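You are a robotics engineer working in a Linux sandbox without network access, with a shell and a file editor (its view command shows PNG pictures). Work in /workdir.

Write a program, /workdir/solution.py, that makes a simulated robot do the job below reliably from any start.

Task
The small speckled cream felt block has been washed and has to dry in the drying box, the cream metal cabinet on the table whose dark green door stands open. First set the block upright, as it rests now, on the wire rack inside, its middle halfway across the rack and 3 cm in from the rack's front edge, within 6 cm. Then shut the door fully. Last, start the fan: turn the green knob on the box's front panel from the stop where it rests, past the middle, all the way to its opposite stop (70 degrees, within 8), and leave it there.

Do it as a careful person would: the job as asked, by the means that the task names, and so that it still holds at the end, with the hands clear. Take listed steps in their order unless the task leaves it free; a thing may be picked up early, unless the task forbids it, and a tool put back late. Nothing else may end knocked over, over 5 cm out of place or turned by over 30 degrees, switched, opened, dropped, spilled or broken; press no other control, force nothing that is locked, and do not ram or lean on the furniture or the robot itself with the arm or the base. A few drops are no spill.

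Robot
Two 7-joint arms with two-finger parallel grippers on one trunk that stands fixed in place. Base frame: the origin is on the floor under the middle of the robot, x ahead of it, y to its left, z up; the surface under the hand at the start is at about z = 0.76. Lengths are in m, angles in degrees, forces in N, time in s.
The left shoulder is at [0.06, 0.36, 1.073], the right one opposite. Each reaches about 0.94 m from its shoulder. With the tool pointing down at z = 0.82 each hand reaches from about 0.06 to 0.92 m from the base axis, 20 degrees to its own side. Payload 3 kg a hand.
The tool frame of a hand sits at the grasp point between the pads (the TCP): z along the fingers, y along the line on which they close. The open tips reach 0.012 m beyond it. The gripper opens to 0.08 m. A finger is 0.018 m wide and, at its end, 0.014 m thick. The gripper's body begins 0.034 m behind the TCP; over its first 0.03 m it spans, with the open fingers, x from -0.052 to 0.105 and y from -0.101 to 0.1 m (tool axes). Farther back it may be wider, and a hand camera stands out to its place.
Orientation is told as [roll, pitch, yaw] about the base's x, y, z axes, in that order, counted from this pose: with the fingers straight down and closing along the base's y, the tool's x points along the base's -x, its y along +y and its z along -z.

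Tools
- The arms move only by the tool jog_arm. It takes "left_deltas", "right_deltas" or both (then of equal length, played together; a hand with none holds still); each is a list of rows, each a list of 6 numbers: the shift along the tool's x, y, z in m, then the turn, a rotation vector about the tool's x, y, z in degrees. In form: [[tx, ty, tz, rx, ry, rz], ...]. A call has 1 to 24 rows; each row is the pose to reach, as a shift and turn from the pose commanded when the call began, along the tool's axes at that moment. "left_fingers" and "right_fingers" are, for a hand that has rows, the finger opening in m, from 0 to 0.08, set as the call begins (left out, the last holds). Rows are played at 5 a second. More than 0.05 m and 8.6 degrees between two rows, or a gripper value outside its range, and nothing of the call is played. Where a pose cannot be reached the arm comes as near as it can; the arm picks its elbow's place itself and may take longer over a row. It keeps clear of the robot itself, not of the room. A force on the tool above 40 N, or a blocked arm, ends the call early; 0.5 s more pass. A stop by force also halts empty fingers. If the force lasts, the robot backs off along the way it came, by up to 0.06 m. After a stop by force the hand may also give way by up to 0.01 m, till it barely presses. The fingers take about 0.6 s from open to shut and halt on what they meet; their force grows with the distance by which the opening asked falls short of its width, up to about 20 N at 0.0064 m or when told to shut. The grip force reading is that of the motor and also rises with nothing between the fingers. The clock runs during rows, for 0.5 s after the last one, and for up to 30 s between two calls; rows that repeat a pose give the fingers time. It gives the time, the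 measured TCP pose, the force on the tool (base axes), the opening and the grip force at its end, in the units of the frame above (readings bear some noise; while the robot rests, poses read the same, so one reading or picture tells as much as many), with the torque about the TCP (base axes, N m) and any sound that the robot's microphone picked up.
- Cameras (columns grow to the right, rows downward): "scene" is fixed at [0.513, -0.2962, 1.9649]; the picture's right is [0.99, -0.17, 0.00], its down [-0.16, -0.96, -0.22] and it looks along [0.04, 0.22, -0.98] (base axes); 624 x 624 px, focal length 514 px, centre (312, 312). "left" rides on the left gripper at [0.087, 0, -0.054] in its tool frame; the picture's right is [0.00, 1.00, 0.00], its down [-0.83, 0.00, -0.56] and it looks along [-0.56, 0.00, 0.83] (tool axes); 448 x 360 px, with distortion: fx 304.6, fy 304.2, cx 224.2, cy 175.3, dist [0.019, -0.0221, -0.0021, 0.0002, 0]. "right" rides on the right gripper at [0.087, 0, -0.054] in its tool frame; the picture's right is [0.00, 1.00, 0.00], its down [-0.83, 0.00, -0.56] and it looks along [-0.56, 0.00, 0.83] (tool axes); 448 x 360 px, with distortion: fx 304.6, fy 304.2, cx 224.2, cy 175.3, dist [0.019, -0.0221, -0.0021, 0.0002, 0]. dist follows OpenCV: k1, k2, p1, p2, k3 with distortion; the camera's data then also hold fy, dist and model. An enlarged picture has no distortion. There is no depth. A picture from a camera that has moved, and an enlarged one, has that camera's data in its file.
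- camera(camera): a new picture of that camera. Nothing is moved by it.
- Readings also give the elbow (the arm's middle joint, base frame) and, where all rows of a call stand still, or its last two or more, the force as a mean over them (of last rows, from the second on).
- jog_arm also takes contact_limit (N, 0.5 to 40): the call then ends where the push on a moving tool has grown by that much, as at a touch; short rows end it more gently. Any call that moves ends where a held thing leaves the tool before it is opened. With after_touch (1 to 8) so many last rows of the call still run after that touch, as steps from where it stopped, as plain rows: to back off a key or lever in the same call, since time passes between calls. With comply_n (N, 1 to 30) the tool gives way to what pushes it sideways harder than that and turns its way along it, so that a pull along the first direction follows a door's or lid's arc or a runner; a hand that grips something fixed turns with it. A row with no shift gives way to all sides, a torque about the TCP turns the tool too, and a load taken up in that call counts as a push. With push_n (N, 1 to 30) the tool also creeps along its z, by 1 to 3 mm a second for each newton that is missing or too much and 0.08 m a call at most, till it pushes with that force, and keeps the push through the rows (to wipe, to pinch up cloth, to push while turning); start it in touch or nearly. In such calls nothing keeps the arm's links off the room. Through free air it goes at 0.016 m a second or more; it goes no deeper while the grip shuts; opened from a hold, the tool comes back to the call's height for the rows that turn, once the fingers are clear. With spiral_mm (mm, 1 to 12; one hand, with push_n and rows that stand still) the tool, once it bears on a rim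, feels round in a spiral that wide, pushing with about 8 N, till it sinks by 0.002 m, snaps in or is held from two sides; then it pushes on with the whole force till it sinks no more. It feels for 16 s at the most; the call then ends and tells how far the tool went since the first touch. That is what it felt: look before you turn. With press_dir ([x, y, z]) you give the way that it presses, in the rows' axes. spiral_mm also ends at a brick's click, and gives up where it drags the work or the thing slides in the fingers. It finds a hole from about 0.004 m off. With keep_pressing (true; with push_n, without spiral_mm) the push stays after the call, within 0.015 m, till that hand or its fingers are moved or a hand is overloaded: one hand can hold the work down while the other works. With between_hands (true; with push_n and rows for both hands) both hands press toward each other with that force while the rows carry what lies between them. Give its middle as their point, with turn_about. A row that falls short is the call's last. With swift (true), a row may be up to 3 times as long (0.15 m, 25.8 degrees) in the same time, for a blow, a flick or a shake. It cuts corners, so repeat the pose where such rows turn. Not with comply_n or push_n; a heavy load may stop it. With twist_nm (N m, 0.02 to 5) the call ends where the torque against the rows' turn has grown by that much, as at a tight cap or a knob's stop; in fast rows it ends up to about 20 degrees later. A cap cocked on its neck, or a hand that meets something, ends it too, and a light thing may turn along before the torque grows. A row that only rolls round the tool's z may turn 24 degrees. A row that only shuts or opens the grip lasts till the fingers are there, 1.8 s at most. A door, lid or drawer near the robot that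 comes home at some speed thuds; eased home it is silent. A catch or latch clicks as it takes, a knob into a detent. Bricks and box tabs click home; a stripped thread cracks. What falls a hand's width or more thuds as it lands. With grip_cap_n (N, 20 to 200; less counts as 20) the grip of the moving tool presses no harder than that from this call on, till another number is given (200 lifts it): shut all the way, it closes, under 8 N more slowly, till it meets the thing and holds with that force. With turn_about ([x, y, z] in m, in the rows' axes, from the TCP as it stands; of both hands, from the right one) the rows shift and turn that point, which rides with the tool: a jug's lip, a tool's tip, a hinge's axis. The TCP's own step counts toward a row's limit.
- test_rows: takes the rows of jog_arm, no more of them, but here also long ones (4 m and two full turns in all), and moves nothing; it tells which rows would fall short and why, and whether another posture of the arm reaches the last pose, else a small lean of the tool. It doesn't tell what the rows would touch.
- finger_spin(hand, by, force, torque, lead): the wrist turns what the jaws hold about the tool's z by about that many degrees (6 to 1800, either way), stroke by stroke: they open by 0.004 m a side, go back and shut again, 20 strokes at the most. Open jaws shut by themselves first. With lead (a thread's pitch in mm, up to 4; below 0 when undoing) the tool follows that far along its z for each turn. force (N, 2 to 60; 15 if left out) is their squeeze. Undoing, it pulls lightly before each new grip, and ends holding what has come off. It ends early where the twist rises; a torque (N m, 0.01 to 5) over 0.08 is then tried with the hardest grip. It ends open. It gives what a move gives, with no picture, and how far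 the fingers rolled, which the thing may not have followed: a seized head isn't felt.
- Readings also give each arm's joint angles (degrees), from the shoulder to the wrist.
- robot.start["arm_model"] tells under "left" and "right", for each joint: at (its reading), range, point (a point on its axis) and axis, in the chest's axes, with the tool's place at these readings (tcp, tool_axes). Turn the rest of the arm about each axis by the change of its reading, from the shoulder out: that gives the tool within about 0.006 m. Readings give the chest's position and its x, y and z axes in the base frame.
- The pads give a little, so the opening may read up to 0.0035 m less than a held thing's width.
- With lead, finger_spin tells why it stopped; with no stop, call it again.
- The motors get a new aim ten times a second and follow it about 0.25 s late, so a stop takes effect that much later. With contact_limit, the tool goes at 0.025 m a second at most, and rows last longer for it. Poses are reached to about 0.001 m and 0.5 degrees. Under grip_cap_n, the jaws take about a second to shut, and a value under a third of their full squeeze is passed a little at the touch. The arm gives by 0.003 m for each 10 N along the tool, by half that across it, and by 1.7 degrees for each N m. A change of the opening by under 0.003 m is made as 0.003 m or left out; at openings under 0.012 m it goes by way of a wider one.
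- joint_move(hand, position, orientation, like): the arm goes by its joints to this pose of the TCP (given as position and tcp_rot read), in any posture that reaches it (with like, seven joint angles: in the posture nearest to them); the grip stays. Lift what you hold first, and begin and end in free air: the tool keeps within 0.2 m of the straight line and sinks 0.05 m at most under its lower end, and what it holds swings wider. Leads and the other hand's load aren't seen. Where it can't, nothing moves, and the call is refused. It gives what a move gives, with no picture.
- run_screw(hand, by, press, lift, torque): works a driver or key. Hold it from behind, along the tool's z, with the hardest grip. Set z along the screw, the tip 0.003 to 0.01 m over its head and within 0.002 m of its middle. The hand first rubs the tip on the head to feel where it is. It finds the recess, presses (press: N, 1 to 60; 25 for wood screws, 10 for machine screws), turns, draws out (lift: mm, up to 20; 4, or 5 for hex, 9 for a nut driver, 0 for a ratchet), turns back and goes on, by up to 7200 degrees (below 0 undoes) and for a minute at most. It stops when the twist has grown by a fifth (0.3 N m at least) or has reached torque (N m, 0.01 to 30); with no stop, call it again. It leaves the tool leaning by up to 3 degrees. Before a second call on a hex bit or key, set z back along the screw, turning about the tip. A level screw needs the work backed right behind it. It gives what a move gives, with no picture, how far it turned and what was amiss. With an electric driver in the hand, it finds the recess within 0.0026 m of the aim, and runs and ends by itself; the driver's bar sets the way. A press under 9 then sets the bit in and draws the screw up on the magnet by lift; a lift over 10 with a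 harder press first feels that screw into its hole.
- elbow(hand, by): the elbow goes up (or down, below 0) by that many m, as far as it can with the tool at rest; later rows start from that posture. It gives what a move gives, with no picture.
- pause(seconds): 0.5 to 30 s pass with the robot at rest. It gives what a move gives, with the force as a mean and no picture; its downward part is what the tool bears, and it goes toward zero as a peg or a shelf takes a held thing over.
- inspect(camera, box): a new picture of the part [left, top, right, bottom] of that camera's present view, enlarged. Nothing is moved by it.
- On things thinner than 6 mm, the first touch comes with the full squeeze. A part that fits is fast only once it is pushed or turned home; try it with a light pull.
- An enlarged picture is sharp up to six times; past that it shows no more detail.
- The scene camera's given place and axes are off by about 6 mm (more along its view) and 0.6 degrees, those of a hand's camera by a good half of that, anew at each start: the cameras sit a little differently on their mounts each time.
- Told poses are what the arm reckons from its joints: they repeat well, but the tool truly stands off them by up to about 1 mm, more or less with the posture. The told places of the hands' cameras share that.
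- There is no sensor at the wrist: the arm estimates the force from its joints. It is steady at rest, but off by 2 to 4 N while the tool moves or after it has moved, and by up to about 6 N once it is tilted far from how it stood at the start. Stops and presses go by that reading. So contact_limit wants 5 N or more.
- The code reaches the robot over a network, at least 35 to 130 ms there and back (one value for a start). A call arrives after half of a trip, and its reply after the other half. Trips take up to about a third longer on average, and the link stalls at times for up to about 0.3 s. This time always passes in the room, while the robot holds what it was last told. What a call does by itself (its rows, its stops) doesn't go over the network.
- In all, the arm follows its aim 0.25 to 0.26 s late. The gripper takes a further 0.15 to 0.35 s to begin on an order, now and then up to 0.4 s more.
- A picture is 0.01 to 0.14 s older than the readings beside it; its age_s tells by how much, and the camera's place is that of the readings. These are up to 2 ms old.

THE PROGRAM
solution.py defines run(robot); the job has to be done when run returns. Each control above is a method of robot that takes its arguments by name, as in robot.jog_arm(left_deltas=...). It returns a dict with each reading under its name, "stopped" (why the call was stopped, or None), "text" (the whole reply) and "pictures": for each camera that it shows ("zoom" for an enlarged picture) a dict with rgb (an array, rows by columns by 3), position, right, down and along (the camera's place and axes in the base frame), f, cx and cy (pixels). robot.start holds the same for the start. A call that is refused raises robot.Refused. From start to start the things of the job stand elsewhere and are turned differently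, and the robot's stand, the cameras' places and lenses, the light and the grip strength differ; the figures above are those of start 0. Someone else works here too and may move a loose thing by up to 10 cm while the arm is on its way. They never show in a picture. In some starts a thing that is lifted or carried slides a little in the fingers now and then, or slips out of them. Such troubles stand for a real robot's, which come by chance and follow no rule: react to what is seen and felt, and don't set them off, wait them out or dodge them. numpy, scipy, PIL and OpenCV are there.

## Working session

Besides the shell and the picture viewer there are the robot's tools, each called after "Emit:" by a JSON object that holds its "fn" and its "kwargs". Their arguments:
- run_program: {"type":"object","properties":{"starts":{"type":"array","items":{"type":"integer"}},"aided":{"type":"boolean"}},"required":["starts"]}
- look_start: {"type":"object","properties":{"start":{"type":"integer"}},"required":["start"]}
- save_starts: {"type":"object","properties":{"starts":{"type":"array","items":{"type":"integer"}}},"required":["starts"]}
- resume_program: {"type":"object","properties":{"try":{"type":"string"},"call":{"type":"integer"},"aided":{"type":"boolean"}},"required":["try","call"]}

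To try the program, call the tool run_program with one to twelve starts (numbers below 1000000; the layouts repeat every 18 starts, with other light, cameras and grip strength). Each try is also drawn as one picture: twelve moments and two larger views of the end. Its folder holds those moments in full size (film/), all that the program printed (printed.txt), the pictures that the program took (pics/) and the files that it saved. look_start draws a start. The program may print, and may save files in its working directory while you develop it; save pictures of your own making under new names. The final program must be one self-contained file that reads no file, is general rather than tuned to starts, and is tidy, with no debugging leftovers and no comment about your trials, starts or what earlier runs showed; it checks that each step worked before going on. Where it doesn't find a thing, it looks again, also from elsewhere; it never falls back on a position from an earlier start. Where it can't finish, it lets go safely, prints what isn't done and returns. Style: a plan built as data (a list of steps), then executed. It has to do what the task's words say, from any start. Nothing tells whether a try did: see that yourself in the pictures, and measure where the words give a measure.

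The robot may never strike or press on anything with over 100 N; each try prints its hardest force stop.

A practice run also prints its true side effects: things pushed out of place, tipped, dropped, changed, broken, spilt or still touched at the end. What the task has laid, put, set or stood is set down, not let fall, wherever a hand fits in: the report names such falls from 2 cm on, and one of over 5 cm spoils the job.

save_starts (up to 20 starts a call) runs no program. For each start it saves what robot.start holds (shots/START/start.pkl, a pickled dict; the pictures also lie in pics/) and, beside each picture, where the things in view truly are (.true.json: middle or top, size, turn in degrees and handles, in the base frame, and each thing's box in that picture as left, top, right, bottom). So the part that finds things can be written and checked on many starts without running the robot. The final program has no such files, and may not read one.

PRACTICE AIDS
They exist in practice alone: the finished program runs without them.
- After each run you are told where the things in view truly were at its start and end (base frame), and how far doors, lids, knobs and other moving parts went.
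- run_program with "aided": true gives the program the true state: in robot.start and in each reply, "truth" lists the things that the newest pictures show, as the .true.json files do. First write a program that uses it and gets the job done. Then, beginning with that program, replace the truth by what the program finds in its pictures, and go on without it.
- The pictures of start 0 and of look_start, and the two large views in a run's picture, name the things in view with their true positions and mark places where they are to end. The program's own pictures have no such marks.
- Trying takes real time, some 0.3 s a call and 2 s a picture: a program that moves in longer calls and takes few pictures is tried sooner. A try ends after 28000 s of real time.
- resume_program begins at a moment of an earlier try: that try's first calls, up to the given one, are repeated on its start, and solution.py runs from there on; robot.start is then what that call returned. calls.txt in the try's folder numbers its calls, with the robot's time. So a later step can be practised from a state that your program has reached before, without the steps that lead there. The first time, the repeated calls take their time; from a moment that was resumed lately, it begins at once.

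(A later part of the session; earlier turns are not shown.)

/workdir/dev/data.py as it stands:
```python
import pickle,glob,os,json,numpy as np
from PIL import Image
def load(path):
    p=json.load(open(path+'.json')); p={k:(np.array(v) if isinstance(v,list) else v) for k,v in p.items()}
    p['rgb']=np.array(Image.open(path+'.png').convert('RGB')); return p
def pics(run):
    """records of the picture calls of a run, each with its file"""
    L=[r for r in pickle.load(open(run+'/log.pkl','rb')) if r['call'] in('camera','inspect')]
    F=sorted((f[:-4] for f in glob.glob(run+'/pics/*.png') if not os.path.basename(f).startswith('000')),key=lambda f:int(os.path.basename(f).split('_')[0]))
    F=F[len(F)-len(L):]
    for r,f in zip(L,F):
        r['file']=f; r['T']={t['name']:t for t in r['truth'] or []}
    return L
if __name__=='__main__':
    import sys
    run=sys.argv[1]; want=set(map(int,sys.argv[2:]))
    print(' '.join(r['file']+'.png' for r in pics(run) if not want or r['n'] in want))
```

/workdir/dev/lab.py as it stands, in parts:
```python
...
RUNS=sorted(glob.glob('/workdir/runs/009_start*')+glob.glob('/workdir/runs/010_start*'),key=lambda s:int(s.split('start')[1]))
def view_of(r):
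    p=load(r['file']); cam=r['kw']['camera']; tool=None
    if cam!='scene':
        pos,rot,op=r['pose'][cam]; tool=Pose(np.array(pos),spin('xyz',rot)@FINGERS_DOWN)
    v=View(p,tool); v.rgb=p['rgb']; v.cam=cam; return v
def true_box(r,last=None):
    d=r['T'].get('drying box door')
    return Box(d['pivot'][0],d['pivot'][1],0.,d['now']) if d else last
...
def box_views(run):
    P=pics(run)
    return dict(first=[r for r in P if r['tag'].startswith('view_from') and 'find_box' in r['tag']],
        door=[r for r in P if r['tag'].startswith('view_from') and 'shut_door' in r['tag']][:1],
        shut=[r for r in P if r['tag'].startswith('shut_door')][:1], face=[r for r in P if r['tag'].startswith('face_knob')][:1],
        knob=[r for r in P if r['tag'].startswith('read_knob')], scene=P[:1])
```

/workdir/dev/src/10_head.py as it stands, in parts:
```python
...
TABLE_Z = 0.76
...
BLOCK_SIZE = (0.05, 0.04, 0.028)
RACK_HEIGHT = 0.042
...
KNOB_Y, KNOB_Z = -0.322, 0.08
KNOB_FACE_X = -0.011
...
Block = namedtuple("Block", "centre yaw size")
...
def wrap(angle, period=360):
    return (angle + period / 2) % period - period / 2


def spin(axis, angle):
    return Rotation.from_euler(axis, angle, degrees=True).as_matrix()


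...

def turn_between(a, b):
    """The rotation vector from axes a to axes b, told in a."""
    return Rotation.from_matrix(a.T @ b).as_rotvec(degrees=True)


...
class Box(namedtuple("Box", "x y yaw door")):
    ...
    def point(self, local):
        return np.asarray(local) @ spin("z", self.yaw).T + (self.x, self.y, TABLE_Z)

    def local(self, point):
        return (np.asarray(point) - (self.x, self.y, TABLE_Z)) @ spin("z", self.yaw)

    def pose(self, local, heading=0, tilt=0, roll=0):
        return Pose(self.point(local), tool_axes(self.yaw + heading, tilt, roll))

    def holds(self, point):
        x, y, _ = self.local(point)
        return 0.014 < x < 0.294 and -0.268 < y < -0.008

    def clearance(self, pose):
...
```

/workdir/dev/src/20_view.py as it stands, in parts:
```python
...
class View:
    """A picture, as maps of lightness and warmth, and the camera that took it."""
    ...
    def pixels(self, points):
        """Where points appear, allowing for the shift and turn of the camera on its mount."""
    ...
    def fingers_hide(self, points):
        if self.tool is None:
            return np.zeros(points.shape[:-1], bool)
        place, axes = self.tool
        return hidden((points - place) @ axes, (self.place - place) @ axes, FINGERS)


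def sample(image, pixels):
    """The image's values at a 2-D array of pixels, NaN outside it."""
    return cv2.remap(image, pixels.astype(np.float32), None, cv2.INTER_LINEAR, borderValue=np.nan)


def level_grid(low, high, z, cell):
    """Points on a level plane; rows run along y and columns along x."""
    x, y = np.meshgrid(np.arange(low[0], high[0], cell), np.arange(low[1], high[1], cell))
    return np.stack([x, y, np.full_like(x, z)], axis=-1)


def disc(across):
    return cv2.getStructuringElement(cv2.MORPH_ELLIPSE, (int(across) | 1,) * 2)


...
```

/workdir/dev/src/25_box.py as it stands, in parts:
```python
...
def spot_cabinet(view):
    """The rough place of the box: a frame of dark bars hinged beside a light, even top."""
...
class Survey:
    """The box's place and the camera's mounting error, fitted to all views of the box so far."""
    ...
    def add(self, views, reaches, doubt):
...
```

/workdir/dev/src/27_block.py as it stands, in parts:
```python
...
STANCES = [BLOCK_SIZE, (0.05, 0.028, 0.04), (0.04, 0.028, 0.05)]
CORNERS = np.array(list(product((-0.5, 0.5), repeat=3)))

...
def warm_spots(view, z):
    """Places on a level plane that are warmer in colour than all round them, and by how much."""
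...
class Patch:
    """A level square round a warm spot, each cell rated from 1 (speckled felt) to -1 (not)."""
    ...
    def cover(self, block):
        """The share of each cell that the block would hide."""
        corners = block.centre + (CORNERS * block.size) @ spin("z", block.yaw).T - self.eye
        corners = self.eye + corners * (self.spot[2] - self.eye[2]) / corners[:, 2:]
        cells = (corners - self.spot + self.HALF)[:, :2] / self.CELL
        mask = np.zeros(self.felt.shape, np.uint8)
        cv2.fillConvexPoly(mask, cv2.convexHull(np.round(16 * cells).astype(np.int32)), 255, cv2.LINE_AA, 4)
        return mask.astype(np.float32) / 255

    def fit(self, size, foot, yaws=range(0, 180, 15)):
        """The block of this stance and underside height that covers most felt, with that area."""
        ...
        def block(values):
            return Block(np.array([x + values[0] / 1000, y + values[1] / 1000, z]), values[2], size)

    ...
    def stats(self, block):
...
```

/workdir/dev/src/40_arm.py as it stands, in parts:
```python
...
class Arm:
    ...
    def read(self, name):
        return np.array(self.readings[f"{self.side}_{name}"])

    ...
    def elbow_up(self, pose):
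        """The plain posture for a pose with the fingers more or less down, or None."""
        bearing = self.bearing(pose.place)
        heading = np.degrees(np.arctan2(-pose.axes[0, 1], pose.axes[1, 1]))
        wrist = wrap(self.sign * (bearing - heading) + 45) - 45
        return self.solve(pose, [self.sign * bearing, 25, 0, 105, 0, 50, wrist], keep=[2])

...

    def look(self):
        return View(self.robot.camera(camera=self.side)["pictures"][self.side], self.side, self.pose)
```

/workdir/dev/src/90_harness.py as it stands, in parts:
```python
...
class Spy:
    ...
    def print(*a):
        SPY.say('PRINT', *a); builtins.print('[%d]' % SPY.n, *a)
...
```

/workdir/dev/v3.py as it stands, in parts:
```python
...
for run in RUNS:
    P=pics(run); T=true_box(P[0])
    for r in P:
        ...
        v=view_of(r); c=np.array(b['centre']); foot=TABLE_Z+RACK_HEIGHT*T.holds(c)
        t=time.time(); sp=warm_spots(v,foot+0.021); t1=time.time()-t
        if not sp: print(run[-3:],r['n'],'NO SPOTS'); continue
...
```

View /workdir/pics/m4.png

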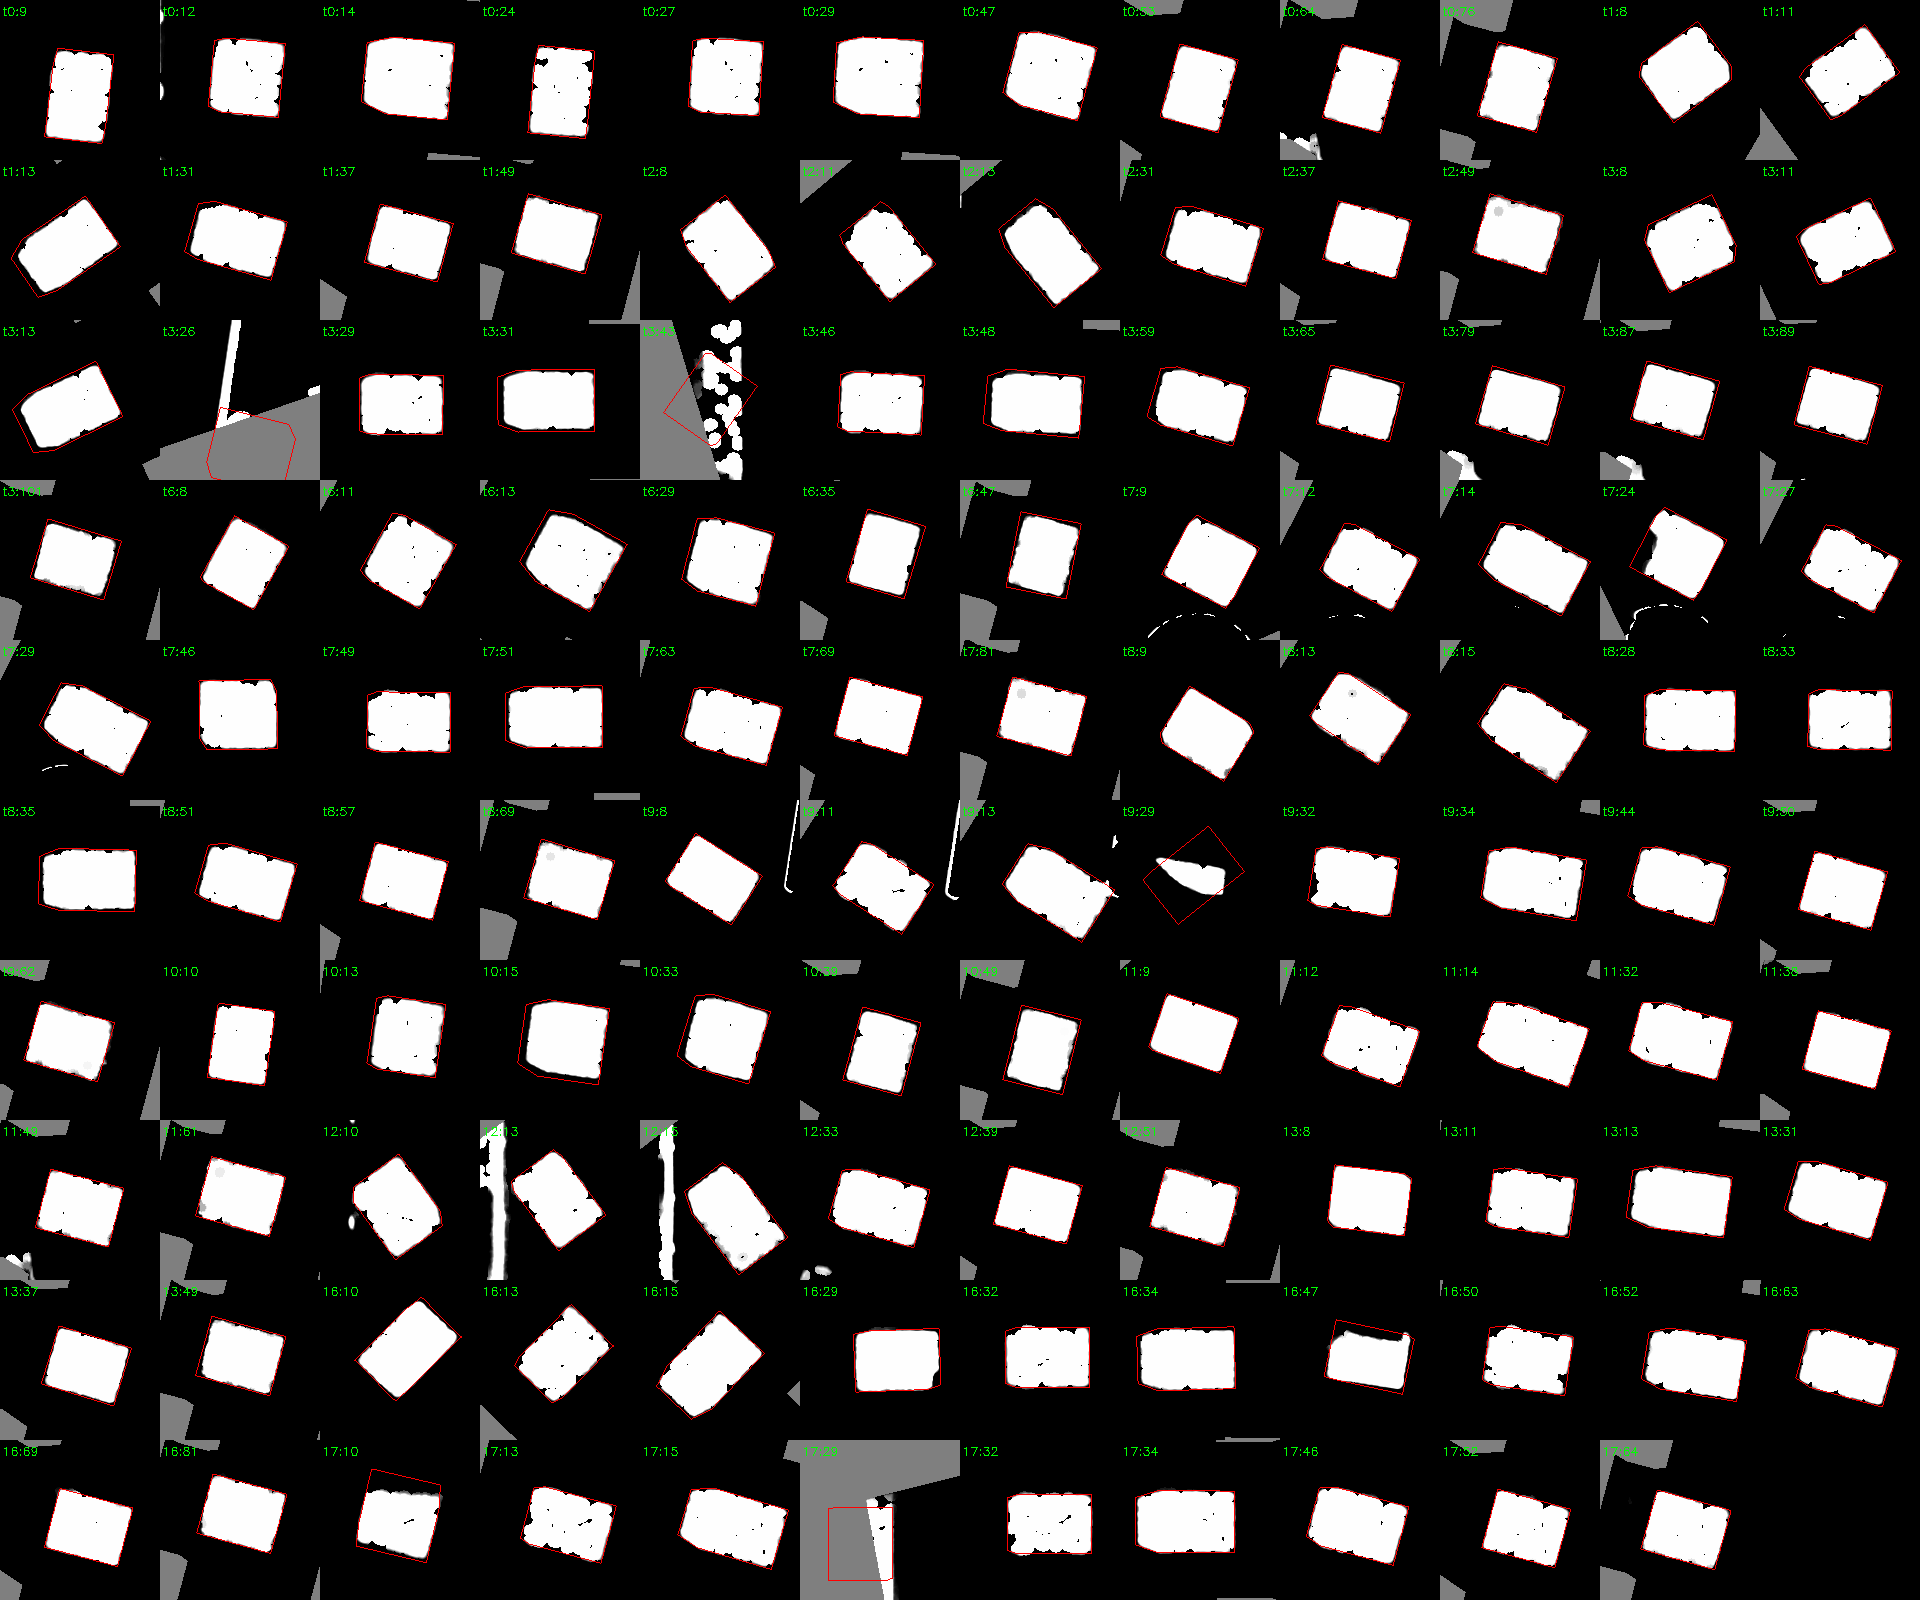

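```bash
cd /workdir; python3 - <<'E'
p='/workdir/dev/src/27_block.py'; s=open(p).read()
s=s.replace("corners = block.centre + (CORNERS * block.size) @","corners = block.centre + (CORNERS * np.subtract(block.size, ROUNDING)) @")
s=s.replace("CORNERS = np.array","ROUNDING = 0.0025                   # the block's outline is this much smaller than its size\nCORNERS = np.array")
open(p,'w').write(s)
p='/workdir/dev/v3.py'; s=open(p).read()
s=s.replace("P=pics(run); T=true_box(P[0])","P=pics(run); T=true_box(P[0]); S=Survey(T); S.add([view_of(r) for r in box_views(run)['first']],(0.012,0.006,0.003),10)")
s=s.replace("t=time.time(); sp=","v.mount=S.mount*(v.cam=='right'); t=time.time(); sp=")
open(p,'w').write(s)
E
cd dev; python3 v3.py > /tmp/v3.txt; grep -v scene /tmp/v3.txt | python3 -c "
import sys,re,numpy as np,collections
D=collections.defaultdict(list)
for l in sys.stdin:
    k=l[14:24]; m=re.search(r' e *(-?[\d.]+) +(-?[\d.]+) +(-?[\d.]+) alt (\S+) (\S+) seen (\S+) fill (\S+) ring (\S+) spec (\S+) piec (\S+) cont (\S+) rise (\S+)',l); D[l[8:24]].append([float(x) for x in m.groups()])
np.set_printoptions(suppress=True,linewidth=200)
print('ex ey eyaw alt1 alt2 seen fill ring spec pieces contrast rise')
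for k,v in D.items(): v=np.array(v); print(k,len(v)); print(v.min(0)); print(np.median(v,0)); print(v.max(0))
"; grep scene /tmp/v3.txt | cut -c1-8,30-170
```

```text
ex ey eyaw alt1 alt2 seen fill ring spec pieces contrast rise
right take_from_ 46
[-2.7  -2.6  -0.7   0.71  0.78  1.    0.88  0.01  0.31 11.    0.12  0.24]
[-0.45  -0.15   0.25   0.77   0.81   1.     0.96   0.07   0.34  24.5    0.16   0.275]
[ 1.8   2.2   1.2   0.94  0.87  1.    0.99  0.1   0.41 44.    0.21  0.32]
right carry:470  14
[-2.1  -2.5  -0.7   0.76  0.85  1.    0.95  0.05  0.33 21.    0.14  0.27]
[-0.2    0.35   0.1    0.77   0.87   1.     0.97   0.065  0.35  28.     0.17   0.28 ]
[ 1.8   1.8   0.8   0.97  0.88  1.    0.99  0.1   0.37 36.    0.19  0.29]
right look_leani 33
[-1.8  -2.2  -0.7   0.73  0.78  1.    0.95  0.04  0.34 26.    0.18  0.17]
[-0.3  -0.6   0.2   0.75  0.8   1.    0.98  0.08  0.36 32.    0.2   0.25]
[ 3.6   2.8   1.2   0.78  0.91  1.    1.    0.16  0.38 40.    0.22  0.29]
left  take_from_ 2
[ 0.4  -2.4   0.3   0.73  0.81  1.    0.96  0.07  0.34 22.    0.18  0.2 ]
[ 0.75  -1.65   0.9    0.76   0.82   1.     0.97   0.11   0.355 31.5    0.19   0.235]
[ 1.1  -0.9   1.5   0.79  0.83  1.    0.98  0.15  0.37 41.    0.2   0.27]
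left  carry:470  1
[-0.6   0.3  -0.    0.77  0.87  1.    0.98  0.09  0.32 39.    0.19  0.28]
[-0.6   0.3   0.    0.77  0.87  1.    0.98  0.09  0.32 39.    0.19  0.28]
[-0.6   0.3  -0.    0.77  0.87  1.    0.98  0.09  0.32 39.    0.19  0.28]
rt0   9   n11 r0.21 d26 e -7.6 -10.7   0.0 alt 0.79 0.82 seen 1.00 fill 0.96 ring 0.08 spec 0.36 piec 21.00 cont 0.12 rise 0.25 0.2
rt0  24   n 3 r0.22 d22 e -7.9 -10.3   0.2 alt 0.80 0.81 seen 1.00 fill 0.90 ring 0.06 spec 0.32 piec 19.00 cont 0.13 rise 0.25 0.1
rt1   8   n 3 r0.21 d25 e-17.7  10.3  -0.0 alt 0.80 0.77 seen 1.00 fill 0.97 ring 0.04 spec 0.33 piec 30.00 cont 0.17 rise 0.25 0.1
rt2   8   n13 r0.22 d10 e  7.3  18.4   0.6 alt 0.81 0.80 seen 1.00 fill 0.98 ring 0.10 spec 0.35 piec 24.00 cont 0.15 rise 0.25 0.1
rt3   8   n 7 r0.22 d22 e -4.3 -13.8  -0.4 alt 0.88 0.84 seen 1.00 fill 0.93 ring 0.04 spec 0.33 piec 22.00 cont 0.15 rise 0.27 0.1
rt3  26   n 3 r0.24 d233 e124.6 236.8  31.9 alt 1.31 1.31 seen 0.08 fill 0.04 ring 0.06 spec 0.02 piec 3.00 cont 0.01 rise 0.49 0.1
rt3  43   n 4 r0.20 d271 e-277.7 -30.4  87.4 alt 3.56 2.04 seen 0.77 fill 0.02 ring 0.16 spec 0.04 piec 21.00 cont 0.02 rise 0.27 0.1
rt6   8   n 8 r0.21 d 4 e  2.2   6.0  -0.2 alt 0.78 0.67 seen 1.00 fill 0.98 ring 0.08 spec 0.37 piec 25.00 cont 0.17 rise 0.25 0.1
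rt7   9   n 4 r0.20 d17 e -2.1  17.5  -0.9 alt 0.84 0.75 seen 1.00 fill 0.99 ring 0.09 spec 0.37 piec 28.00 cont 0.16 rise 0.24 0.1
rt7  24   n 5 r0.20 d21 e -0.8  18.0  -0.7 alt 0.84 0.92 seen 1.00 fill 0.79 ring 0.05 spec 0.33 piec 25.00 cont 0.16 rise 0.24 0.1
rt7  46   n 4 r0.21 d24 e -1.2  18.1   0.4 alt 0.85 0.78 seen 1.00 fill 0.96 ring 0.05 spec 0.35 piec 21.00 cont 0.17 rise 0.25 0.1
rt8   9   n 3 r0.14 d15 e -4.0  -1.8  -0.4 alt 0.78 0.72 seen 1.00 fill 0.99 ring 0.09 spec 0.44 piec 25.00 cont 0.21 rise 0.19 0.1
rt9   8   n 8 r0.21 d 1 e -3.1  -0.6  -0.8 alt 0.74 0.69 seen 1.00 fill 0.99 ring 0.09 spec 0.36 piec 27.00 cont 0.19 rise 0.25 0.1
rt9  29   n 2 r0.11 d11 e -0.6 -10.7  39.2 alt 0.54 0.34 seen 1.00 fill -0.35 ring 0.00 spec 0.15 piec 7.00 cont 0.17 rise 0.21 0.1
t10  10   n 6 r0.19 d13 e 13.4   5.2  -0.4 alt 0.72 0.63 seen 1.00 fill 0.98 ring 0.08 spec 0.35 piec 28.00 cont 0.17 rise 0.24 0.1
t11   9   n 9 r0.20 d 9 e  1.8 -11.6  -0.9 alt 0.73 0.65 seen 1.00 fill 1.00 ring 0.10 spec 0.38 piec 31.00 cont 0.19 rise 0.25 0.1
t12  10   n 3 r0.21 d10 e  4.8  -0.6  -0.6 alt 0.81 0.78 seen 1.00 fill 0.96 ring 0.08 spec 0.35 piec 25.00 cont 0.13 rise 0.25 0.1
t13   8   n 7 r0.20 d 8 e  7.4  -7.5  -0.5 alt 0.77 0.70 seen 1.00 fill 0.99 ring 0.10 spec 0.40 piec 29.00 cont 0.17 rise 0.24 0.1
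t16  10   n 4 r0.22 d 3 e  0.7  -3.8  -1.2 alt 0.79 0.85 seen 1.00 fill 0.98 ring 0.05 spec 0.36 piec 34.00 cont 0.18 rise 0.25 0.2
t16  29   n 3 r0.18 d11 e -1.5  -1.6  -0.0 alt 0.79 0.79 seen 1.00 fill 0.95 ring 0.03 spec 0.36 piec 29.00 cont 0.18 rise 0.24 0.3
t16  47   n 2 r0.19 d 9 e -3.5   1.2   0.8 alt 1.05 1.02 seen 1.00 fill 0.66 ring 0.01 spec 0.32 piec 23.00 cont 0.20 rise 0.23 0.2
t17  10   n 3 r0.21 d12 e 10.7   1.6   5.1 alt 1.15 0.92 seen 1.00 fill 0.56 ring 0.02 spec 0.28 piec 18.00 cont 0.16 rise 0.25 0.1
t17  29   n 2 r0.07 d194 e-183.3 -77.9 -89.8 alt 1.00 0.86 seen 0.32 fill 0.30 ring 0.09 spec 0.09 piec 19.00 cont 0.03 rise 0.20 0.2
```

```bash
cd /workdir; cat > dev/v4.py <<'E'
from lab import *
np.set_printoptions(suppress=True,linewidth=200)
out=[]; tiles=[]
for run in RUNS:
    P=pics(run); T=true_box(P[0])
    for r in P:
        if r['tag'].startswith(('read_knob','face_knob','load_block','shut_door')) or (r['call']=='camera' and r['kw']['camera']=='scene'): continue
        b=r['T'].get('felt block'); v=view_of(r)
        for foot in (TABLE_Z,TABLE_Z+RACK_HEIGHT):
            for s,rise in warm_spots(v,foot+0.021):
                if foot>TABLE_Z and not T.holds(s): continue
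                pt=Patch(v,s)
                if pt.contrast<0.05: continue
                sc,B=max((pt.fit(sz,foot) for sz in STANCES),key=lambda f:f[0]); st=pt.stats(B)
                good=b is not None and np.linalg.norm(B.centre-b['centre'])<(0.03 if v.cam=='scene' else 0.012)
                out.append((good,run[-3:],r['n'],r['tag'][-16:],foot,rise,B,st,None if b is None else np.linalg.norm(B.centre-b['centre'])))
pickle.dump([o[:6]+(tuple(o[6]),)+o[7:] for o in out],open('/tmp/v4.pkl','wb'))
f=lambda o:print(o[0],o[1],o[2],o[3],'%.3f r%.2f'%o[4:6],o[6].centre.round(2),o[6].size,' '.join('%s %.2f'%(k[:4],x) for k,x in o[7].items()),o[8] and round(o[8],3))
print(len(out),sum(o[0] for o in out))
for o in sorted([o for o in out if not o[0]],key=lambda o:-o[7]['fill'])[:28]: f(o)
print()
for o in sorted([o for o in out if o[0]],key=lambda o:o[7]['fill'])[:12]: f(o)
print()
for o in sorted([o for o in out if o[0]],key=lambda o:o[7]['pieces'])[:12]: f(o)
E
cd dev; time python3 v4.py
```

```text
246 118
False t13 8 find_block:396 0.760 r0.23 [0.38 0.13 0.77] (0.05, 0.04, 0.028) seen 1.00 fill 1.00 ring 0.89 spec 0.27 piec 91.00 cont 0.09 rise 0.72 0.196
False t10 49 look_leaning:546 0.760 r0.17 [ 0.96 -0.21  0.77] (0.05, 0.04, 0.028) seen 1.00 fill 0.98 ring 0.81 spec 0.34 piec 26.00 cont 0.23 rise 0.22 0.042
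False t10 13 e_from_above:448 0.760 r0.67 [0.47 0.43 0.77] (0.05, 0.04, 0.028) seen 0.98 fill 0.97 ring 0.42 spec 0.28 piec 89.00 cont 0.05 rise 0.69 0.169
False rt0 12 e_from_above:448 0.760 r0.51 [0.47 0.43 0.78] (0.05, 0.028, 0.04) seen 0.98 fill 0.96 ring 0.45 spec 0.33 piec 82.00 cont 0.06 rise 0.69 0.198
False t16 81 look_leaning:546 0.760 r0.14 [ 0.91 -0.27  0.77] (0.05, 0.04, 0.028) seen 1.00 fill 0.95 ring 0.81 spec 0.32 piec 33.00 cont 0.22 rise 0.22 0.042
False t13 49 look_leaning:546 0.760 r0.15 [ 0.87 -0.51  0.77] (0.05, 0.04, 0.028) seen 1.00 fill 0.95 ring 0.74 spec 0.33 piec 28.00 cont 0.25 rise 0.23 0.043
False t16 81 look_leaning:546 0.760 r0.15 [ 0.92 -0.26  0.77] (0.05, 0.04, 0.028) seen 1.00 fill 0.95 ring 0.90 spec 0.31 piec 34.00 cont 0.25 rise 0.24 0.044
False rt8 69 look_leaning:546 0.760 r0.14 [ 0.92 -0.15  0.77] (0.05, 0.04, 0.028) seen 1.00 fill 0.95 ring 0.69 spec 0.32 piec 27.00 cont 0.24 rise 0.21 0.046
False rt0 76 look_leaning:546 0.760 r0.14 [ 0.95 -0.21  0.77] (0.05, 0.04, 0.028) seen 1.00 fill 0.92 ring 0.92 spec 0.32 piec 22.00 cont 0.25 rise 0.20 0.042
False rt1 49 look_leaning:546 0.760 r0.14 [ 0.97 -0.2   0.77] (0.05, 0.04, 0.028) seen 1.00 fill 0.92 ring 0.70 spec 0.30 piec 27.00 cont 0.23 rise 0.22 0.046
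False t11 61 look_leaning:546 0.760 r0.14 [ 0.87 -0.21  0.77] (0.05, 0.04, 0.028) seen 1.00 fill 0.92 ring 0.79 spec 0.32 piec 25.00 cont 0.24 rise 0.23 0.043
False rt9 8 find_block:396 0.760 r0.69 [0.32 0.18 0.77] (0.05, 0.04, 0.028) seen 0.95 fill 0.91 ring 0.39 spec 0.25 piec 94.00 cont 0.07 rise 0.73 0.263
False t17 64 look_leaning:546 0.760 r0.14 [ 0.9  -0.37  0.77] (0.05, 0.04, 0.028) seen 1.00 fill 0.89 ring 0.70 spec 0.30 piec 24.00 cont 0.22 rise 0.23 0.043
False rt2 49 look_leaning:546 0.760 r0.12 [ 0.93 -0.26  0.77] (0.05, 0.04, 0.028) seen 1.00 fill 0.88 ring 0.67 spec 0.30 piec 26.00 cont 0.25 rise 0.22 0.047
False rt9 62 look_leaning:546 0.760 r0.12 [ 0.81 -0.47  0.77] (0.05, 0.04, 0.028) seen 1.00 fill 0.88 ring 0.71 spec 0.30 piec 27.00 cont 0.24 rise 0.21 0.042
False t12 51 look_leaning:546 0.760 r0.12 [ 0.96 -0.42  0.77] (0.05, 0.04, 0.028) seen 1.00 fill 0.87 ring 0.69 spec 0.31 piec 23.00 cont 0.25 rise 0.22 0.043
False t13 11 e_from_above:448 0.760 r0.34 [ 0.74 -0.05  0.78] (0.05, 0.028, 0.04) seen 1.00 fill 0.74 ring 0.44 spec 0.33 piec 25.00 cont 0.08 rise 0.74 0.254
False t12 13 e_from_above:448 0.760 r0.17 [ 0.32 -0.01  0.77] (0.05, 0.04, 0.028) seen 0.69 fill 0.66 ring 0.19 spec 0.25 piec 18.00 cont 0.07 rise 0.25 0.07
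False rt9 8 find_block:396 0.760 r0.07 [0.17 0.1  0.78] (0.05, 0.028, 0.04) seen 1.00 fill 0.62 ring 0.38 spec 0.38 piec 2.00 cont 0.14 rise 0.15 0.298
False t13 53 79<shut_door:621 0.760 r0.17 [ 0.91 -0.5   0.77] (0.05, 0.04, 0.028) seen 1.00 fill 0.57 ring 0.19 spec 0.21 piec 18.00 cont 0.05 rise 0.21 0.068
False t11 12 e_from_above:448 0.760 r0.46 [0.75 0.25 0.77] (0.05, 0.04, 0.028) seen 1.00 fill 0.43 ring 0.24 spec 0.26 piec 23.00 cont 0.05 rise 0.76 0.286
False t10 10 find_block:396 0.760 r0.10 [0.67 0.1  0.78] (0.05, 0.028, 0.04) seen 0.40 fill 0.36 ring 0.03 spec 0.18 piec 3.00 cont 0.06 rise 0.32 0.268
False t13 11 e_from_above:448 0.760 r0.49 [0.87 0.18 0.78] (0.04, 0.028, 0.05) seen 0.43 fill 0.36 ring 0.08 spec 0.14 piec 13.00 cont 0.16 rise 0.60 0.442
False t13 8 find_block:396 0.760 r0.17 [ 0.24 -0.2   0.78] (0.05, 0.028, 0.04) seen 0.51 fill 0.30 ring 0.12 spec 0.13 piec 12.00 cont 0.06 rise 0.30 0.292
False t10 13 e_from_above:448 0.760 r0.32 [0.66 0.07 0.77] (0.05, 0.04, 0.028) seen 0.44 fill 0.30 ring 0.16 spec 0.20 piec 4.00 cont 0.06 rise 0.44 0.275
False rt3 43 find_block:396 0.760 r0.07 [ 0.5  -0.65  0.78] (0.05, 0.028, 0.04) seen 0.29 fill 0.29 ring 0.02 spec 0.16 piec 7.00 cont 0.08 rise 0.20 0.336
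False t13 8 find_block:396 0.760 r0.08 [0.59 0.   0.78] (0.05, 0.028, 0.04) seen 0.80 fill 0.27 ring 0.12 spec 0.20 piec 5.00 cont 0.34 rise 0.17 0.113
False rt0 12 e_from_above:448 0.760 r0.31 [0.83 0.25 0.78] (0.05, 0.028, 0.04) seen 0.30 fill 0.27 ring 0.12 spec 0.13 piec 4.00 cont 0.12 rise 0.43 0.441

True rt9 29 find_block:396 0.760 r0.11 [ 0.56 -0.55  0.78] (0.04, 0.028, 0.05) seen 1.00 fill -0.16 ring 0.04 spec 0.18 piec 7.00 cont 0.17 rise 0.21 0.014
True rt0 80 79<shut_door:621 0.802 r0.16 [ 0.96 -0.21  0.82] (0.05, 0.04, 0.028) seen 1.00 fill 0.59 ring 0.08 spec 0.21 piec 22.00 cont 0.06 rise 0.21 0.005
True t13 53 79<shut_door:621 0.802 r0.18 [ 0.86 -0.51  0.82] (0.05, 0.04, 0.028) seen 1.00 fill 0.61 ring 0.08 spec 0.22 piec 22.00 cont 0.06 rise 0.21 0.005
True t17 10 find_block:396 0.760 r0.21 [0.44 0.07 0.78] (0.05, 0.028, 0.04) seen 1.00 fill 0.72 ring 0.03 spec 0.31 piec 18.00 cont 0.16 rise 0.25 0.012
True rt7 24 find_block:396 0.760 r0.20 [0.48 0.23 0.77] (0.05, 0.04, 0.028) seen 1.00 fill 0.79 ring 0.05 spec 0.33 piec 25.00 cont 0.16 rise 0.24 0.018
True t10 15 e_from_above:448 0.760 r0.26 [0.45 0.26 0.77] (0.05, 0.04, 0.028) seen 1.00 fill 0.83 ring 0.00 spec 0.31 piec 33.00 cont 0.21 rise 0.31 0.005
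True rt6 47 look_leaning:546 0.802 r0.12 [ 0.91 -0.32  0.82] (0.05, 0.04, 0.028) seen 1.00 fill 0.86 ring 0.00 spec 0.36 piec 29.00 cont 0.18 rise 0.16 0.004
True rt3 48 e_from_above:448 0.760 r0.24 [ 0.45 -0.31  0.77] (0.05, 0.04, 0.028) seen 1.00 fill 0.87 ring 0.00 spec 0.35 piec 27.00 cont 0.17 rise 0.29 0.005
True t10 49 look_leaning:546 0.802 r0.15 [ 0.96 -0.21  0.82] (0.05, 0.04, 0.028) seen 1.00 fill 0.87 ring 0.00 spec 0.33 piec 35.00 cont 0.21 rise 0.20 0.002
True rt3 13 e_from_above:448 0.760 r0.22 [0.26 0.1  0.77] (0.05, 0.04, 0.028) seen 1.00 fill 0.88 ring 0.00 spec 0.33 piec 30.00 cont 0.18 rise 0.26 0.006
True rt3 31 e_from_above:448 0.760 r0.26 [ 0.37 -0.17  0.77] (0.05, 0.04, 0.028) seen 1.00 fill 0.88 ring 0.00 spec 0.34 piec 30.00 cont 0.17 rise 0.29 0.005
True rt2 11 e_from_above:448 0.760 r0.22 [0.36 0.15 0.77] (0.05, 0.04, 0.028) seen 1.00 fill 0.89 ring 0.04 spec 0.33 piec 19.00 cont 0.13 rise 0.24 0.004

True rt9 29 find_block:396 0.760 r0.11 [ 0.56 -0.55  0.78] (0.04, 0.028, 0.05) seen 1.00 fill -0.16 ring 0.04 spec 0.18 piec 7.00 cont 0.17 rise 0.21 0.014
True rt3 11 e_from_above:448 0.760 r0.22 [0.26 0.1  0.77] (0.05, 0.04, 0.028) seen 1.00 fill 0.92 ring 0.04 spec 0.36 piec 12.00 cont 0.12 rise 0.25 0.003
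True rt9 32 e_from_above:448 0.760 r0.23 [ 0.56 -0.54  0.77] (0.05, 0.04, 0.028) seen 1.00 fill 0.92 ring 0.08 spec 0.36 piec 13.00 cont 0.13 rise 0.28 0.002
True rt3 46 e_from_above:448 0.760 r0.21 [ 0.45 -0.31  0.77] (0.05, 0.04, 0.028) seen 1.00 fill 0.96 ring 0.07 spec 0.39 piec 14.00 cont 0.12 rise 0.24 0.002
True t12 13 e_from_above:448 0.760 r0.21 [0.38 0.01 0.77] (0.05, 0.04, 0.028) seen 1.00 fill 0.96 ring 0.10 spec 0.40 piec 14.00 cont 0.12 rise 0.24 0.001
True rt7 12 e_from_above:448 0.760 r0.22 [0.48 0.21 0.77] (0.05, 0.04, 0.028) seen 1.00 fill 0.95 ring 0.07 spec 0.36 piec 15.00 cont 0.12 rise 0.24 0.004
True rt7 27 e_from_above:448 0.760 r0.21 [0.48 0.22 0.77] (0.05, 0.04, 0.028) seen 1.00 fill 0.95 ring 0.07 spec 0.35 piec 15.00 cont 0.12 rise 0.24 0.003
True rt8 33 e_from_above:448 0.760 r0.22 [0.44 0.1  0.77] (0.05, 0.04, 0.028) seen 1.00 fill 0.95 ring 0.05 spec 0.35 piec 15.00 cont 0.14 rise 0.26 0.005
True rt3 29 e_from_above:448 0.760 r0.22 [ 0.37 -0.17  0.77] (0.05, 0.04, 0.028) seen 1.00 fill 0.94 ring 0.04 spec 0.36 piec 16.00 cont 0.12 rise 0.25 0.002
True t13 11 e_from_above:448 0.760 r0.22 [ 0.49 -0.04  0.77] (0.05, 0.04, 0.028) seen 1.00 fill 0.95 ring 0.05 spec 0.35 piec 16.00 cont 0.15 rise 0.26 0.003
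True rt1 11 e_from_above:448 0.760 r0.23 [0.42 0.07 0.77] (0.05, 0.04, 0.028) seen 1.00 fill 0.91 ring 0.03 spec 0.32 piec 17.00 cont 0.13 rise 0.26 0.005
True rt7 49 e_from_above:448 0.760 r0.21 [ 0.52 -0.44  0.77] (0.05, 0.04, 0.028) seen 1.00 fill 0.94 ring 0.06 spec 0.35 piec 17.00 cont 0.13 rise 0.25 0.004src:431: RuntimeWarning: Mean of empty slice.
numpy/_core/_methods.py:144: RuntimeWarning: invalid value encountered in scalar divide
  ret = ret.dtype.type(ret / rcount)
numpy/_core/_methods.py:144: RuntimeWarning: invalid value encountered in divide
  ret = ret.dtype.type(ret / rcount)
src:432: RuntimeWarning: Mean of empty slice.

real	1m14.738s
user	1m1.077s
sys	0m5.344s
```

```bash
cd /workdir; cat > dev/src/27_block.py <<'E'
# -------------------------------------------------------------------------- finding the block

REACHABLE_LOW, REACHABLE_HIGH = np.array([0.15, -0.85]), np.array([1.1, 0.8])
STANCES = [BLOCK_SIZE, (0.05, 0.028, 0.04), (0.04, 0.028, 0.05)]
CORNERS = np.array(list(product((-0.5, 0.5), repeat=3)))
ROUNDING = 0.002                    # rounded edges make the block's outline this much smaller
FELT_RISE = 0.22                    # how much warmer the felt is than what it rests on


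def warmth_map(view, grid):
    warmth = sample(cv2.GaussianBlur(view.warmth, (0, 0), 0.6), view.pixels(grid))
    seen = np.isfinite(warmth) & ~view.fingers_hide(grid)
    warmth[~seen] = np.median(view.warmth)
    return warmth, seen


def warm_spots(view, z):
    """Small places on a level plane that are warmer in colour than all round, and by how much."""
    grid = level_grid(REACHABLE_LOW, REACHABLE_HIGH, z, 0.003)
    warmth = cv2.blur(warmth_map(view, grid)[0], (3, 3))
    rise = cv2.morphologyEx(warmth, cv2.MORPH_TOPHAT, disc(23))
    rise = cv2.GaussianBlur(cv2.erode(rise, disc(5)), (0, 0), 2)
    peaks = (rise == cv2.dilate(rise, disc(17))) & (rise > 0.3 * FELT_RISE) & (rise < 2 * FELT_RISE)
    return list(zip(grid[peaks], rise[peaks]))


class Patch:
    """A level square round a warm spot, each cell rated 1 (speckled felt) to -1, or 0 if unseen."""

    CELL, HALF = 0.0007, 0.07

    def __init__(self, view, spot):
        self.eye, self.spot = view.place + view.axes @ view.mount[:3], spot
        grid = level_grid(spot - self.HALF, spot + self.HALF, spot[2], self.CELL)
        warmth, seen = warmth_map(view, grid)
        warmth = cv2.GaussianBlur(warmth, (0, 0), 0.7)
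        radius = np.linalg.norm(grid - spot, axis=-1)
        core, around = radius < 0.013, np.median(warmth[radius > 0.04])
        ground = cv2.morphologyEx(warmth, cv2.MORPH_OPEN, disc(13))
        filled = cv2.morphologyEx(warmth, cv2.MORPH_CLOSE, disc(9))
        contrast = np.percentile((warmth - ground)[core], 90)
        speckles = (warmth - ground > 0.45 * contrast).astype(np.uint8)
        count = cv2.connectedComponents(speckles * (radius < 0.025))[0] - 1
        self.speckled = contrast > 0.09 and count >= 8 and 0.08 < warmth[core].mean() - around < 0.45
        felt = np.clip(5 * ((filled - around) / max(np.median(filled[core]) - around, 0.05) - 0.35), -1, 1)
        felt[(cv2.dilate(speckles, disc(11)) == 0) | (ground > np.median(ground[core]) + 0.25)] = -1
        self.felt = (felt * seen).astype(np.float32)

    def cover(self, block):
        """The share of each cell that the block would hide."""
        corners = (CORNERS * np.subtract(block.size, ROUNDING)) @ spin("z", block.yaw).T + block.centre - self.eye
        corners = self.eye + corners * (self.spot[2] - self.eye[2]) / corners[:, 2:]
        cells = (corners - self.spot + self.HALF)[:, :2] / self.CELL
        mask = np.zeros(self.felt.shape, np.uint8)
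        cv2.fillConvexPoly(mask, cv2.convexHull(np.round(16 * cells).astype(np.int32)), 255, cv2.LINE_AA, 4)
        return mask.astype(np.float32) / 255

    def fit(self, size, foot, yaws=range(0, 180, 15)):
        """How much felt a block of this stance and underside height can cover, and that block."""
        z = foot + size[2] / 2
        x, y, _ = self.eye + (self.spot - self.eye) * (z - self.eye[2]) / (self.spot[2] - self.eye[2])

        def block(values):
            return Block(np.array([x + values[0] / 1000, y + values[1] / 1000, z]), values[2], size)

        def loss(values):
            return -np.vdot(self.cover(block(values)), self.felt)

        start = min(product((-8, 0, 8), (-8, 0, 8), yaws), key=loss)
        simplex = start + np.vstack([np.zeros(3), np.diag([3, 3, 8])])
        best = minimize(loss, start, method="Nelder-Mead",
                        options={"initial_simplex": simplex, "xatol": 0.3, "fatol": 5})
        return -best.fun, block(best.x)

    def confirms(self, block):
        """Whether the felt fills the block's outline and ends there."""
        inside = self.cover(block) > 0.5
        ring = (cv2.dilate(inside.astype(np.uint8), disc(21)) > 0) & ~inside
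        return inside.any() and self.felt[inside].mean() > 0.55 and np.mean(self.felt[ring] > 0) < 0.4


E
cat > dev/src/30_eyes.py <<'E'
# --------------------------------------------------------------------------------------- eyes

class Eyes:
    """Takes the pictures and answers the job's questions from them."""

    def __init__(self, robot):
        self.robot, self.survey = robot, None

    def look(self, arm=None, window=None):
        """A view from an arm's camera or the scene camera, enlarged if a window is given."""
        camera = arm.side if arm else "scene"
        if window is None:
            picture = self.robot.camera(camera=camera)["pictures"][camera]
        else:
            picture = self.robot.inspect(camera=camera, box=window)["pictures"]["zoom"]
        view = View(picture, arm and arm.pose)
        if camera == "right" and self.survey:
            view.mount = self.survey.mount
        return view

    def close_up(self, arm, view, spot):
        """The view itself if it is fine enough to show speckles at the spot, else an enlarged one."""
        scale = view.focus[0] / np.linalg.norm(spot - view.place)
        if scale > 1400:
            return view
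        size = np.array(view.light.shape[::-1])
        half = size / 2 * np.clip(0.17 * scale / size.min(), 1 / 6, 0.6)
        middle = np.clip(view.pixels(spot), half, size - half)
        return self.look(arm, np.round(np.r_[middle - half, middle + half]).astype(int).tolist())

    def spot_box(self, arm=None):
        box = spot_cabinet(self.look(arm))
        self.survey = box and Survey(box)
        return box is not None

    def find_block(self, arm, last):
        """The block as that camera sees it now, or None. Spots near its last place come first."""
        view, box = self.look(arm), self.survey.box

        def doubt(candidate):
            spot, rise, _ = candidate
            return abs(rise - FELT_RISE) + (min(np.linalg.norm(spot - last.centre), 0.25) if last else 0)

        spots = [(spot, rise, foot) for foot in (TABLE_Z, TABLE_Z + RACK_HEIGHT)
                 for spot, rise in warm_spots(view, foot + 0.021)
                 if (box.holds(spot, 0.01) if foot > TABLE_Z else not box.holds(spot, -0.01))]
        for spot, _, foot in sorted(spots, key=doubt)[:7]:
            patch = Patch(self.close_up(arm, view, spot), spot)
            if patch.speckled:
                likely = last.size if last else BLOCK_SIZE
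                _, block = max((patch.fit(size, foot) for size in STANCES),
                               key=lambda fit: fit[0] * (1.06 if fit[1].size == likely else 1))
                if patch.confirms(block):
                    return block
        return None

    def held_block_foot(self, arm):
        """The height of the held block's underside, from how large it looks; None if it is not seen."""
        view, (place, axes) = self.look(arm), arm.pose
        spots = [spot for spot, _ in warm_spots(view, place[2] + 0.005) if np.linalg.norm(spot - place) < 0.045]
        patches = [patch for patch in (Patch(view, spot) for spot in spots) if patch.speckled]
        if not patches:
            return None
        yaw = heading_of(axes) + 90 * (arm.held_width > np.mean(BLOCK_SIZE[:2]))
        feet = place[2] - np.arange(0.008, 0.052, 0.003)
        return max(feet, key=lambda foot: patches[0].fit(BLOCK_SIZE, foot, [yaw])[0])

    def pointer_angle(self, view):
        """The angle of the white bar on the knob's face, clockwise from up; None if it is not seen."""
        right, up = np.meshgrid(*[np.linspace(-0.015, 0.015, 101)] * 2)
        face = np.stack([np.full_like(up, KNOB_FACE_X), KNOB_Y - right, KNOB_Z + up], axis=-1)
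        light = sample(view.light, view.pixels(self.survey.box.point(face)))
        on_face = np.hypot(right, up) < 0.0135
        plain, brightest = np.percentile(light[on_face], (50, 98))
        if not brightest - plain > 0.4:
            return None
        _, labels, stats, _ = cv2.connectedComponentsWithStats(
            (on_face & (light > (plain + brightest) / 2)).astype(np.uint8))
        bar = labels == 1 + stats[1:, cv2.CC_STAT_AREA].argmax()
        (across, both), (_, upward) = np.cov(right[bar], up[bar])
        return np.degrees(np.arctan2(2 * both, upward - across)) / 2


E
python3 - <<'E'
p='/workdir/dev/src/10_head.py'; s=open(p).read()
s=s.replace('''    def holds(self, point):
        x, y, _ = self.local(point)
        return 0.014 < x < 0.294 and -0.268 < y < -0.008
''','''    def holds(self, point, margin=0.0):
        x, y, _ = self.local(point)
        return 0.014 - margin < x < 0.294 and -0.268 < y < -0.008
''')
s=s.replace('''def turn_between(a, b):''','''def heading_of(axes):
    return np.degrees(np.arctan2(-axes[0, 1], axes[1, 1]))


def turn_between(a, b):''')
open(p,'w').write(s)
p='/workdir/dev/src/40_arm.py'; s=open(p).read()
s=s.replace('''        heading = np.degrees(np.arctan2(-pose.axes[0, 1], pose.axes[1, 1]))
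        wrist = wrap(self.sign * (bearing - heading) + 45) - 45''','''        wrist = wrap(self.sign * (bearing - heading_of(pose.axes)) + 45) - 45''')
s=s.replace('''
    def look(self):
        return View(self.robot.camera(camera=self.side)["pictures"][self.side], self.side, self.pose)
''','')
open(p,'w').write(s)
E
cat >> dev/lab.py <<'E'
class FakeArm:
    def __init__(s,v,op): s.side=v.cam; s.pose=v.tool; s.held_width=op
def eyes_for(run):
    e=Eyes(None); B=box_views(run); e.survey=Survey(true_box(B['scene'][0])); e.survey.add([view_of(r) for r in B['first']],(0.012,0.006,0.003),10); return e
E
cat > dev/v5.py <<'E'
from lab import *
for run in RUNS:
    e=eyes_for(run); P=pics(run); out=[]
    for r in P:
        if r['tag'].startswith('load_block'):
            v=view_of(r); v.mount=e.survey.mount; e.look=lambda *a:v
            f=e.held_block_foot(FakeArm(v,r['pose']['right'][2])); b=r['T']['felt block']
            out.append('foot %.3f/%.3f tilt %d'%(f or 0,b['foot_top_z'][0],b['tilt']))
        if r['tag'].startswith('face_knob'):
            e.survey.box=e.survey.box._replace(door=0); e.survey.add([view_of(r)],(0.008,0.004,0.002),0.3)
        if r['tag'].startswith('read_knob'):
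            v=view_of(r); e.survey.add([v],(0.004,0.002),0.3); out.append('knob %.1f/%.1f'%(e.pointer_angle(v),r['T']['drying box knob']['now']))
    print(run[-3:],' | '.join(out))
E
cd dev; python3 v5.py
```

```text
rt0 foot 0.800/0.792 tilt 0 | foot 0.814/0.813 tilt 0 | knob -33.7/-35.0 | knob 34.5/35.0
rt1 foot 0.812/0.813 tilt 0 | knob -33.9/-35.0 | knob 33.5/34.1
rt2 foot 0.815/0.814 tilt 0 | knob -34.6/-35.0 | knob 32.4/33.0
rt3 foot 0.809/0.806 tilt 0 | foot 0.815/0.814 tilt 0 | knob -34.0/-35.0 | knob 34.8/35.0
rt6 foot 0.815/0.814 tilt 1 | knob -33.9/-35.0 | knob 33.4/34.4
rt7 foot 0.815/0.813 tilt 0 | knob -34.3/-35.0 | knob 34.0/35.0
rt8 foot 0.815/0.814 tilt 0 | knob -33.7/-35.0 | knob 31.7/32.9
rt9 foot 0.818/0.815 tilt 0 | knob -34.2/-35.0 | knob 33.3/34.3
t10 foot 0.815/0.812 tilt 1 | knob -33.5/-35.0 | knob 33.6/34.5
t11 foot 0.805/0.805 tilt 1 | foot 0.811/0.813 tilt 0 | knob -33.6/-35.0 | knob 34.1/35.0
t12 foot 0.814/0.813 tilt 1 | knob -33.8/-35.0 | knob 32.8/33.7
t13 foot 0.814/0.813 tilt 1 | knob -34.0/-35.0 | knob 33.7/34.7
t16 foot 0.812/0.813 tilt 0 | knob -34.4/-35.0 | knob 33.9/35.0
t17 foot 0.815/0.814 tilt 0 | knob -33.9/-35.0 | knob 32.4/33.7
```

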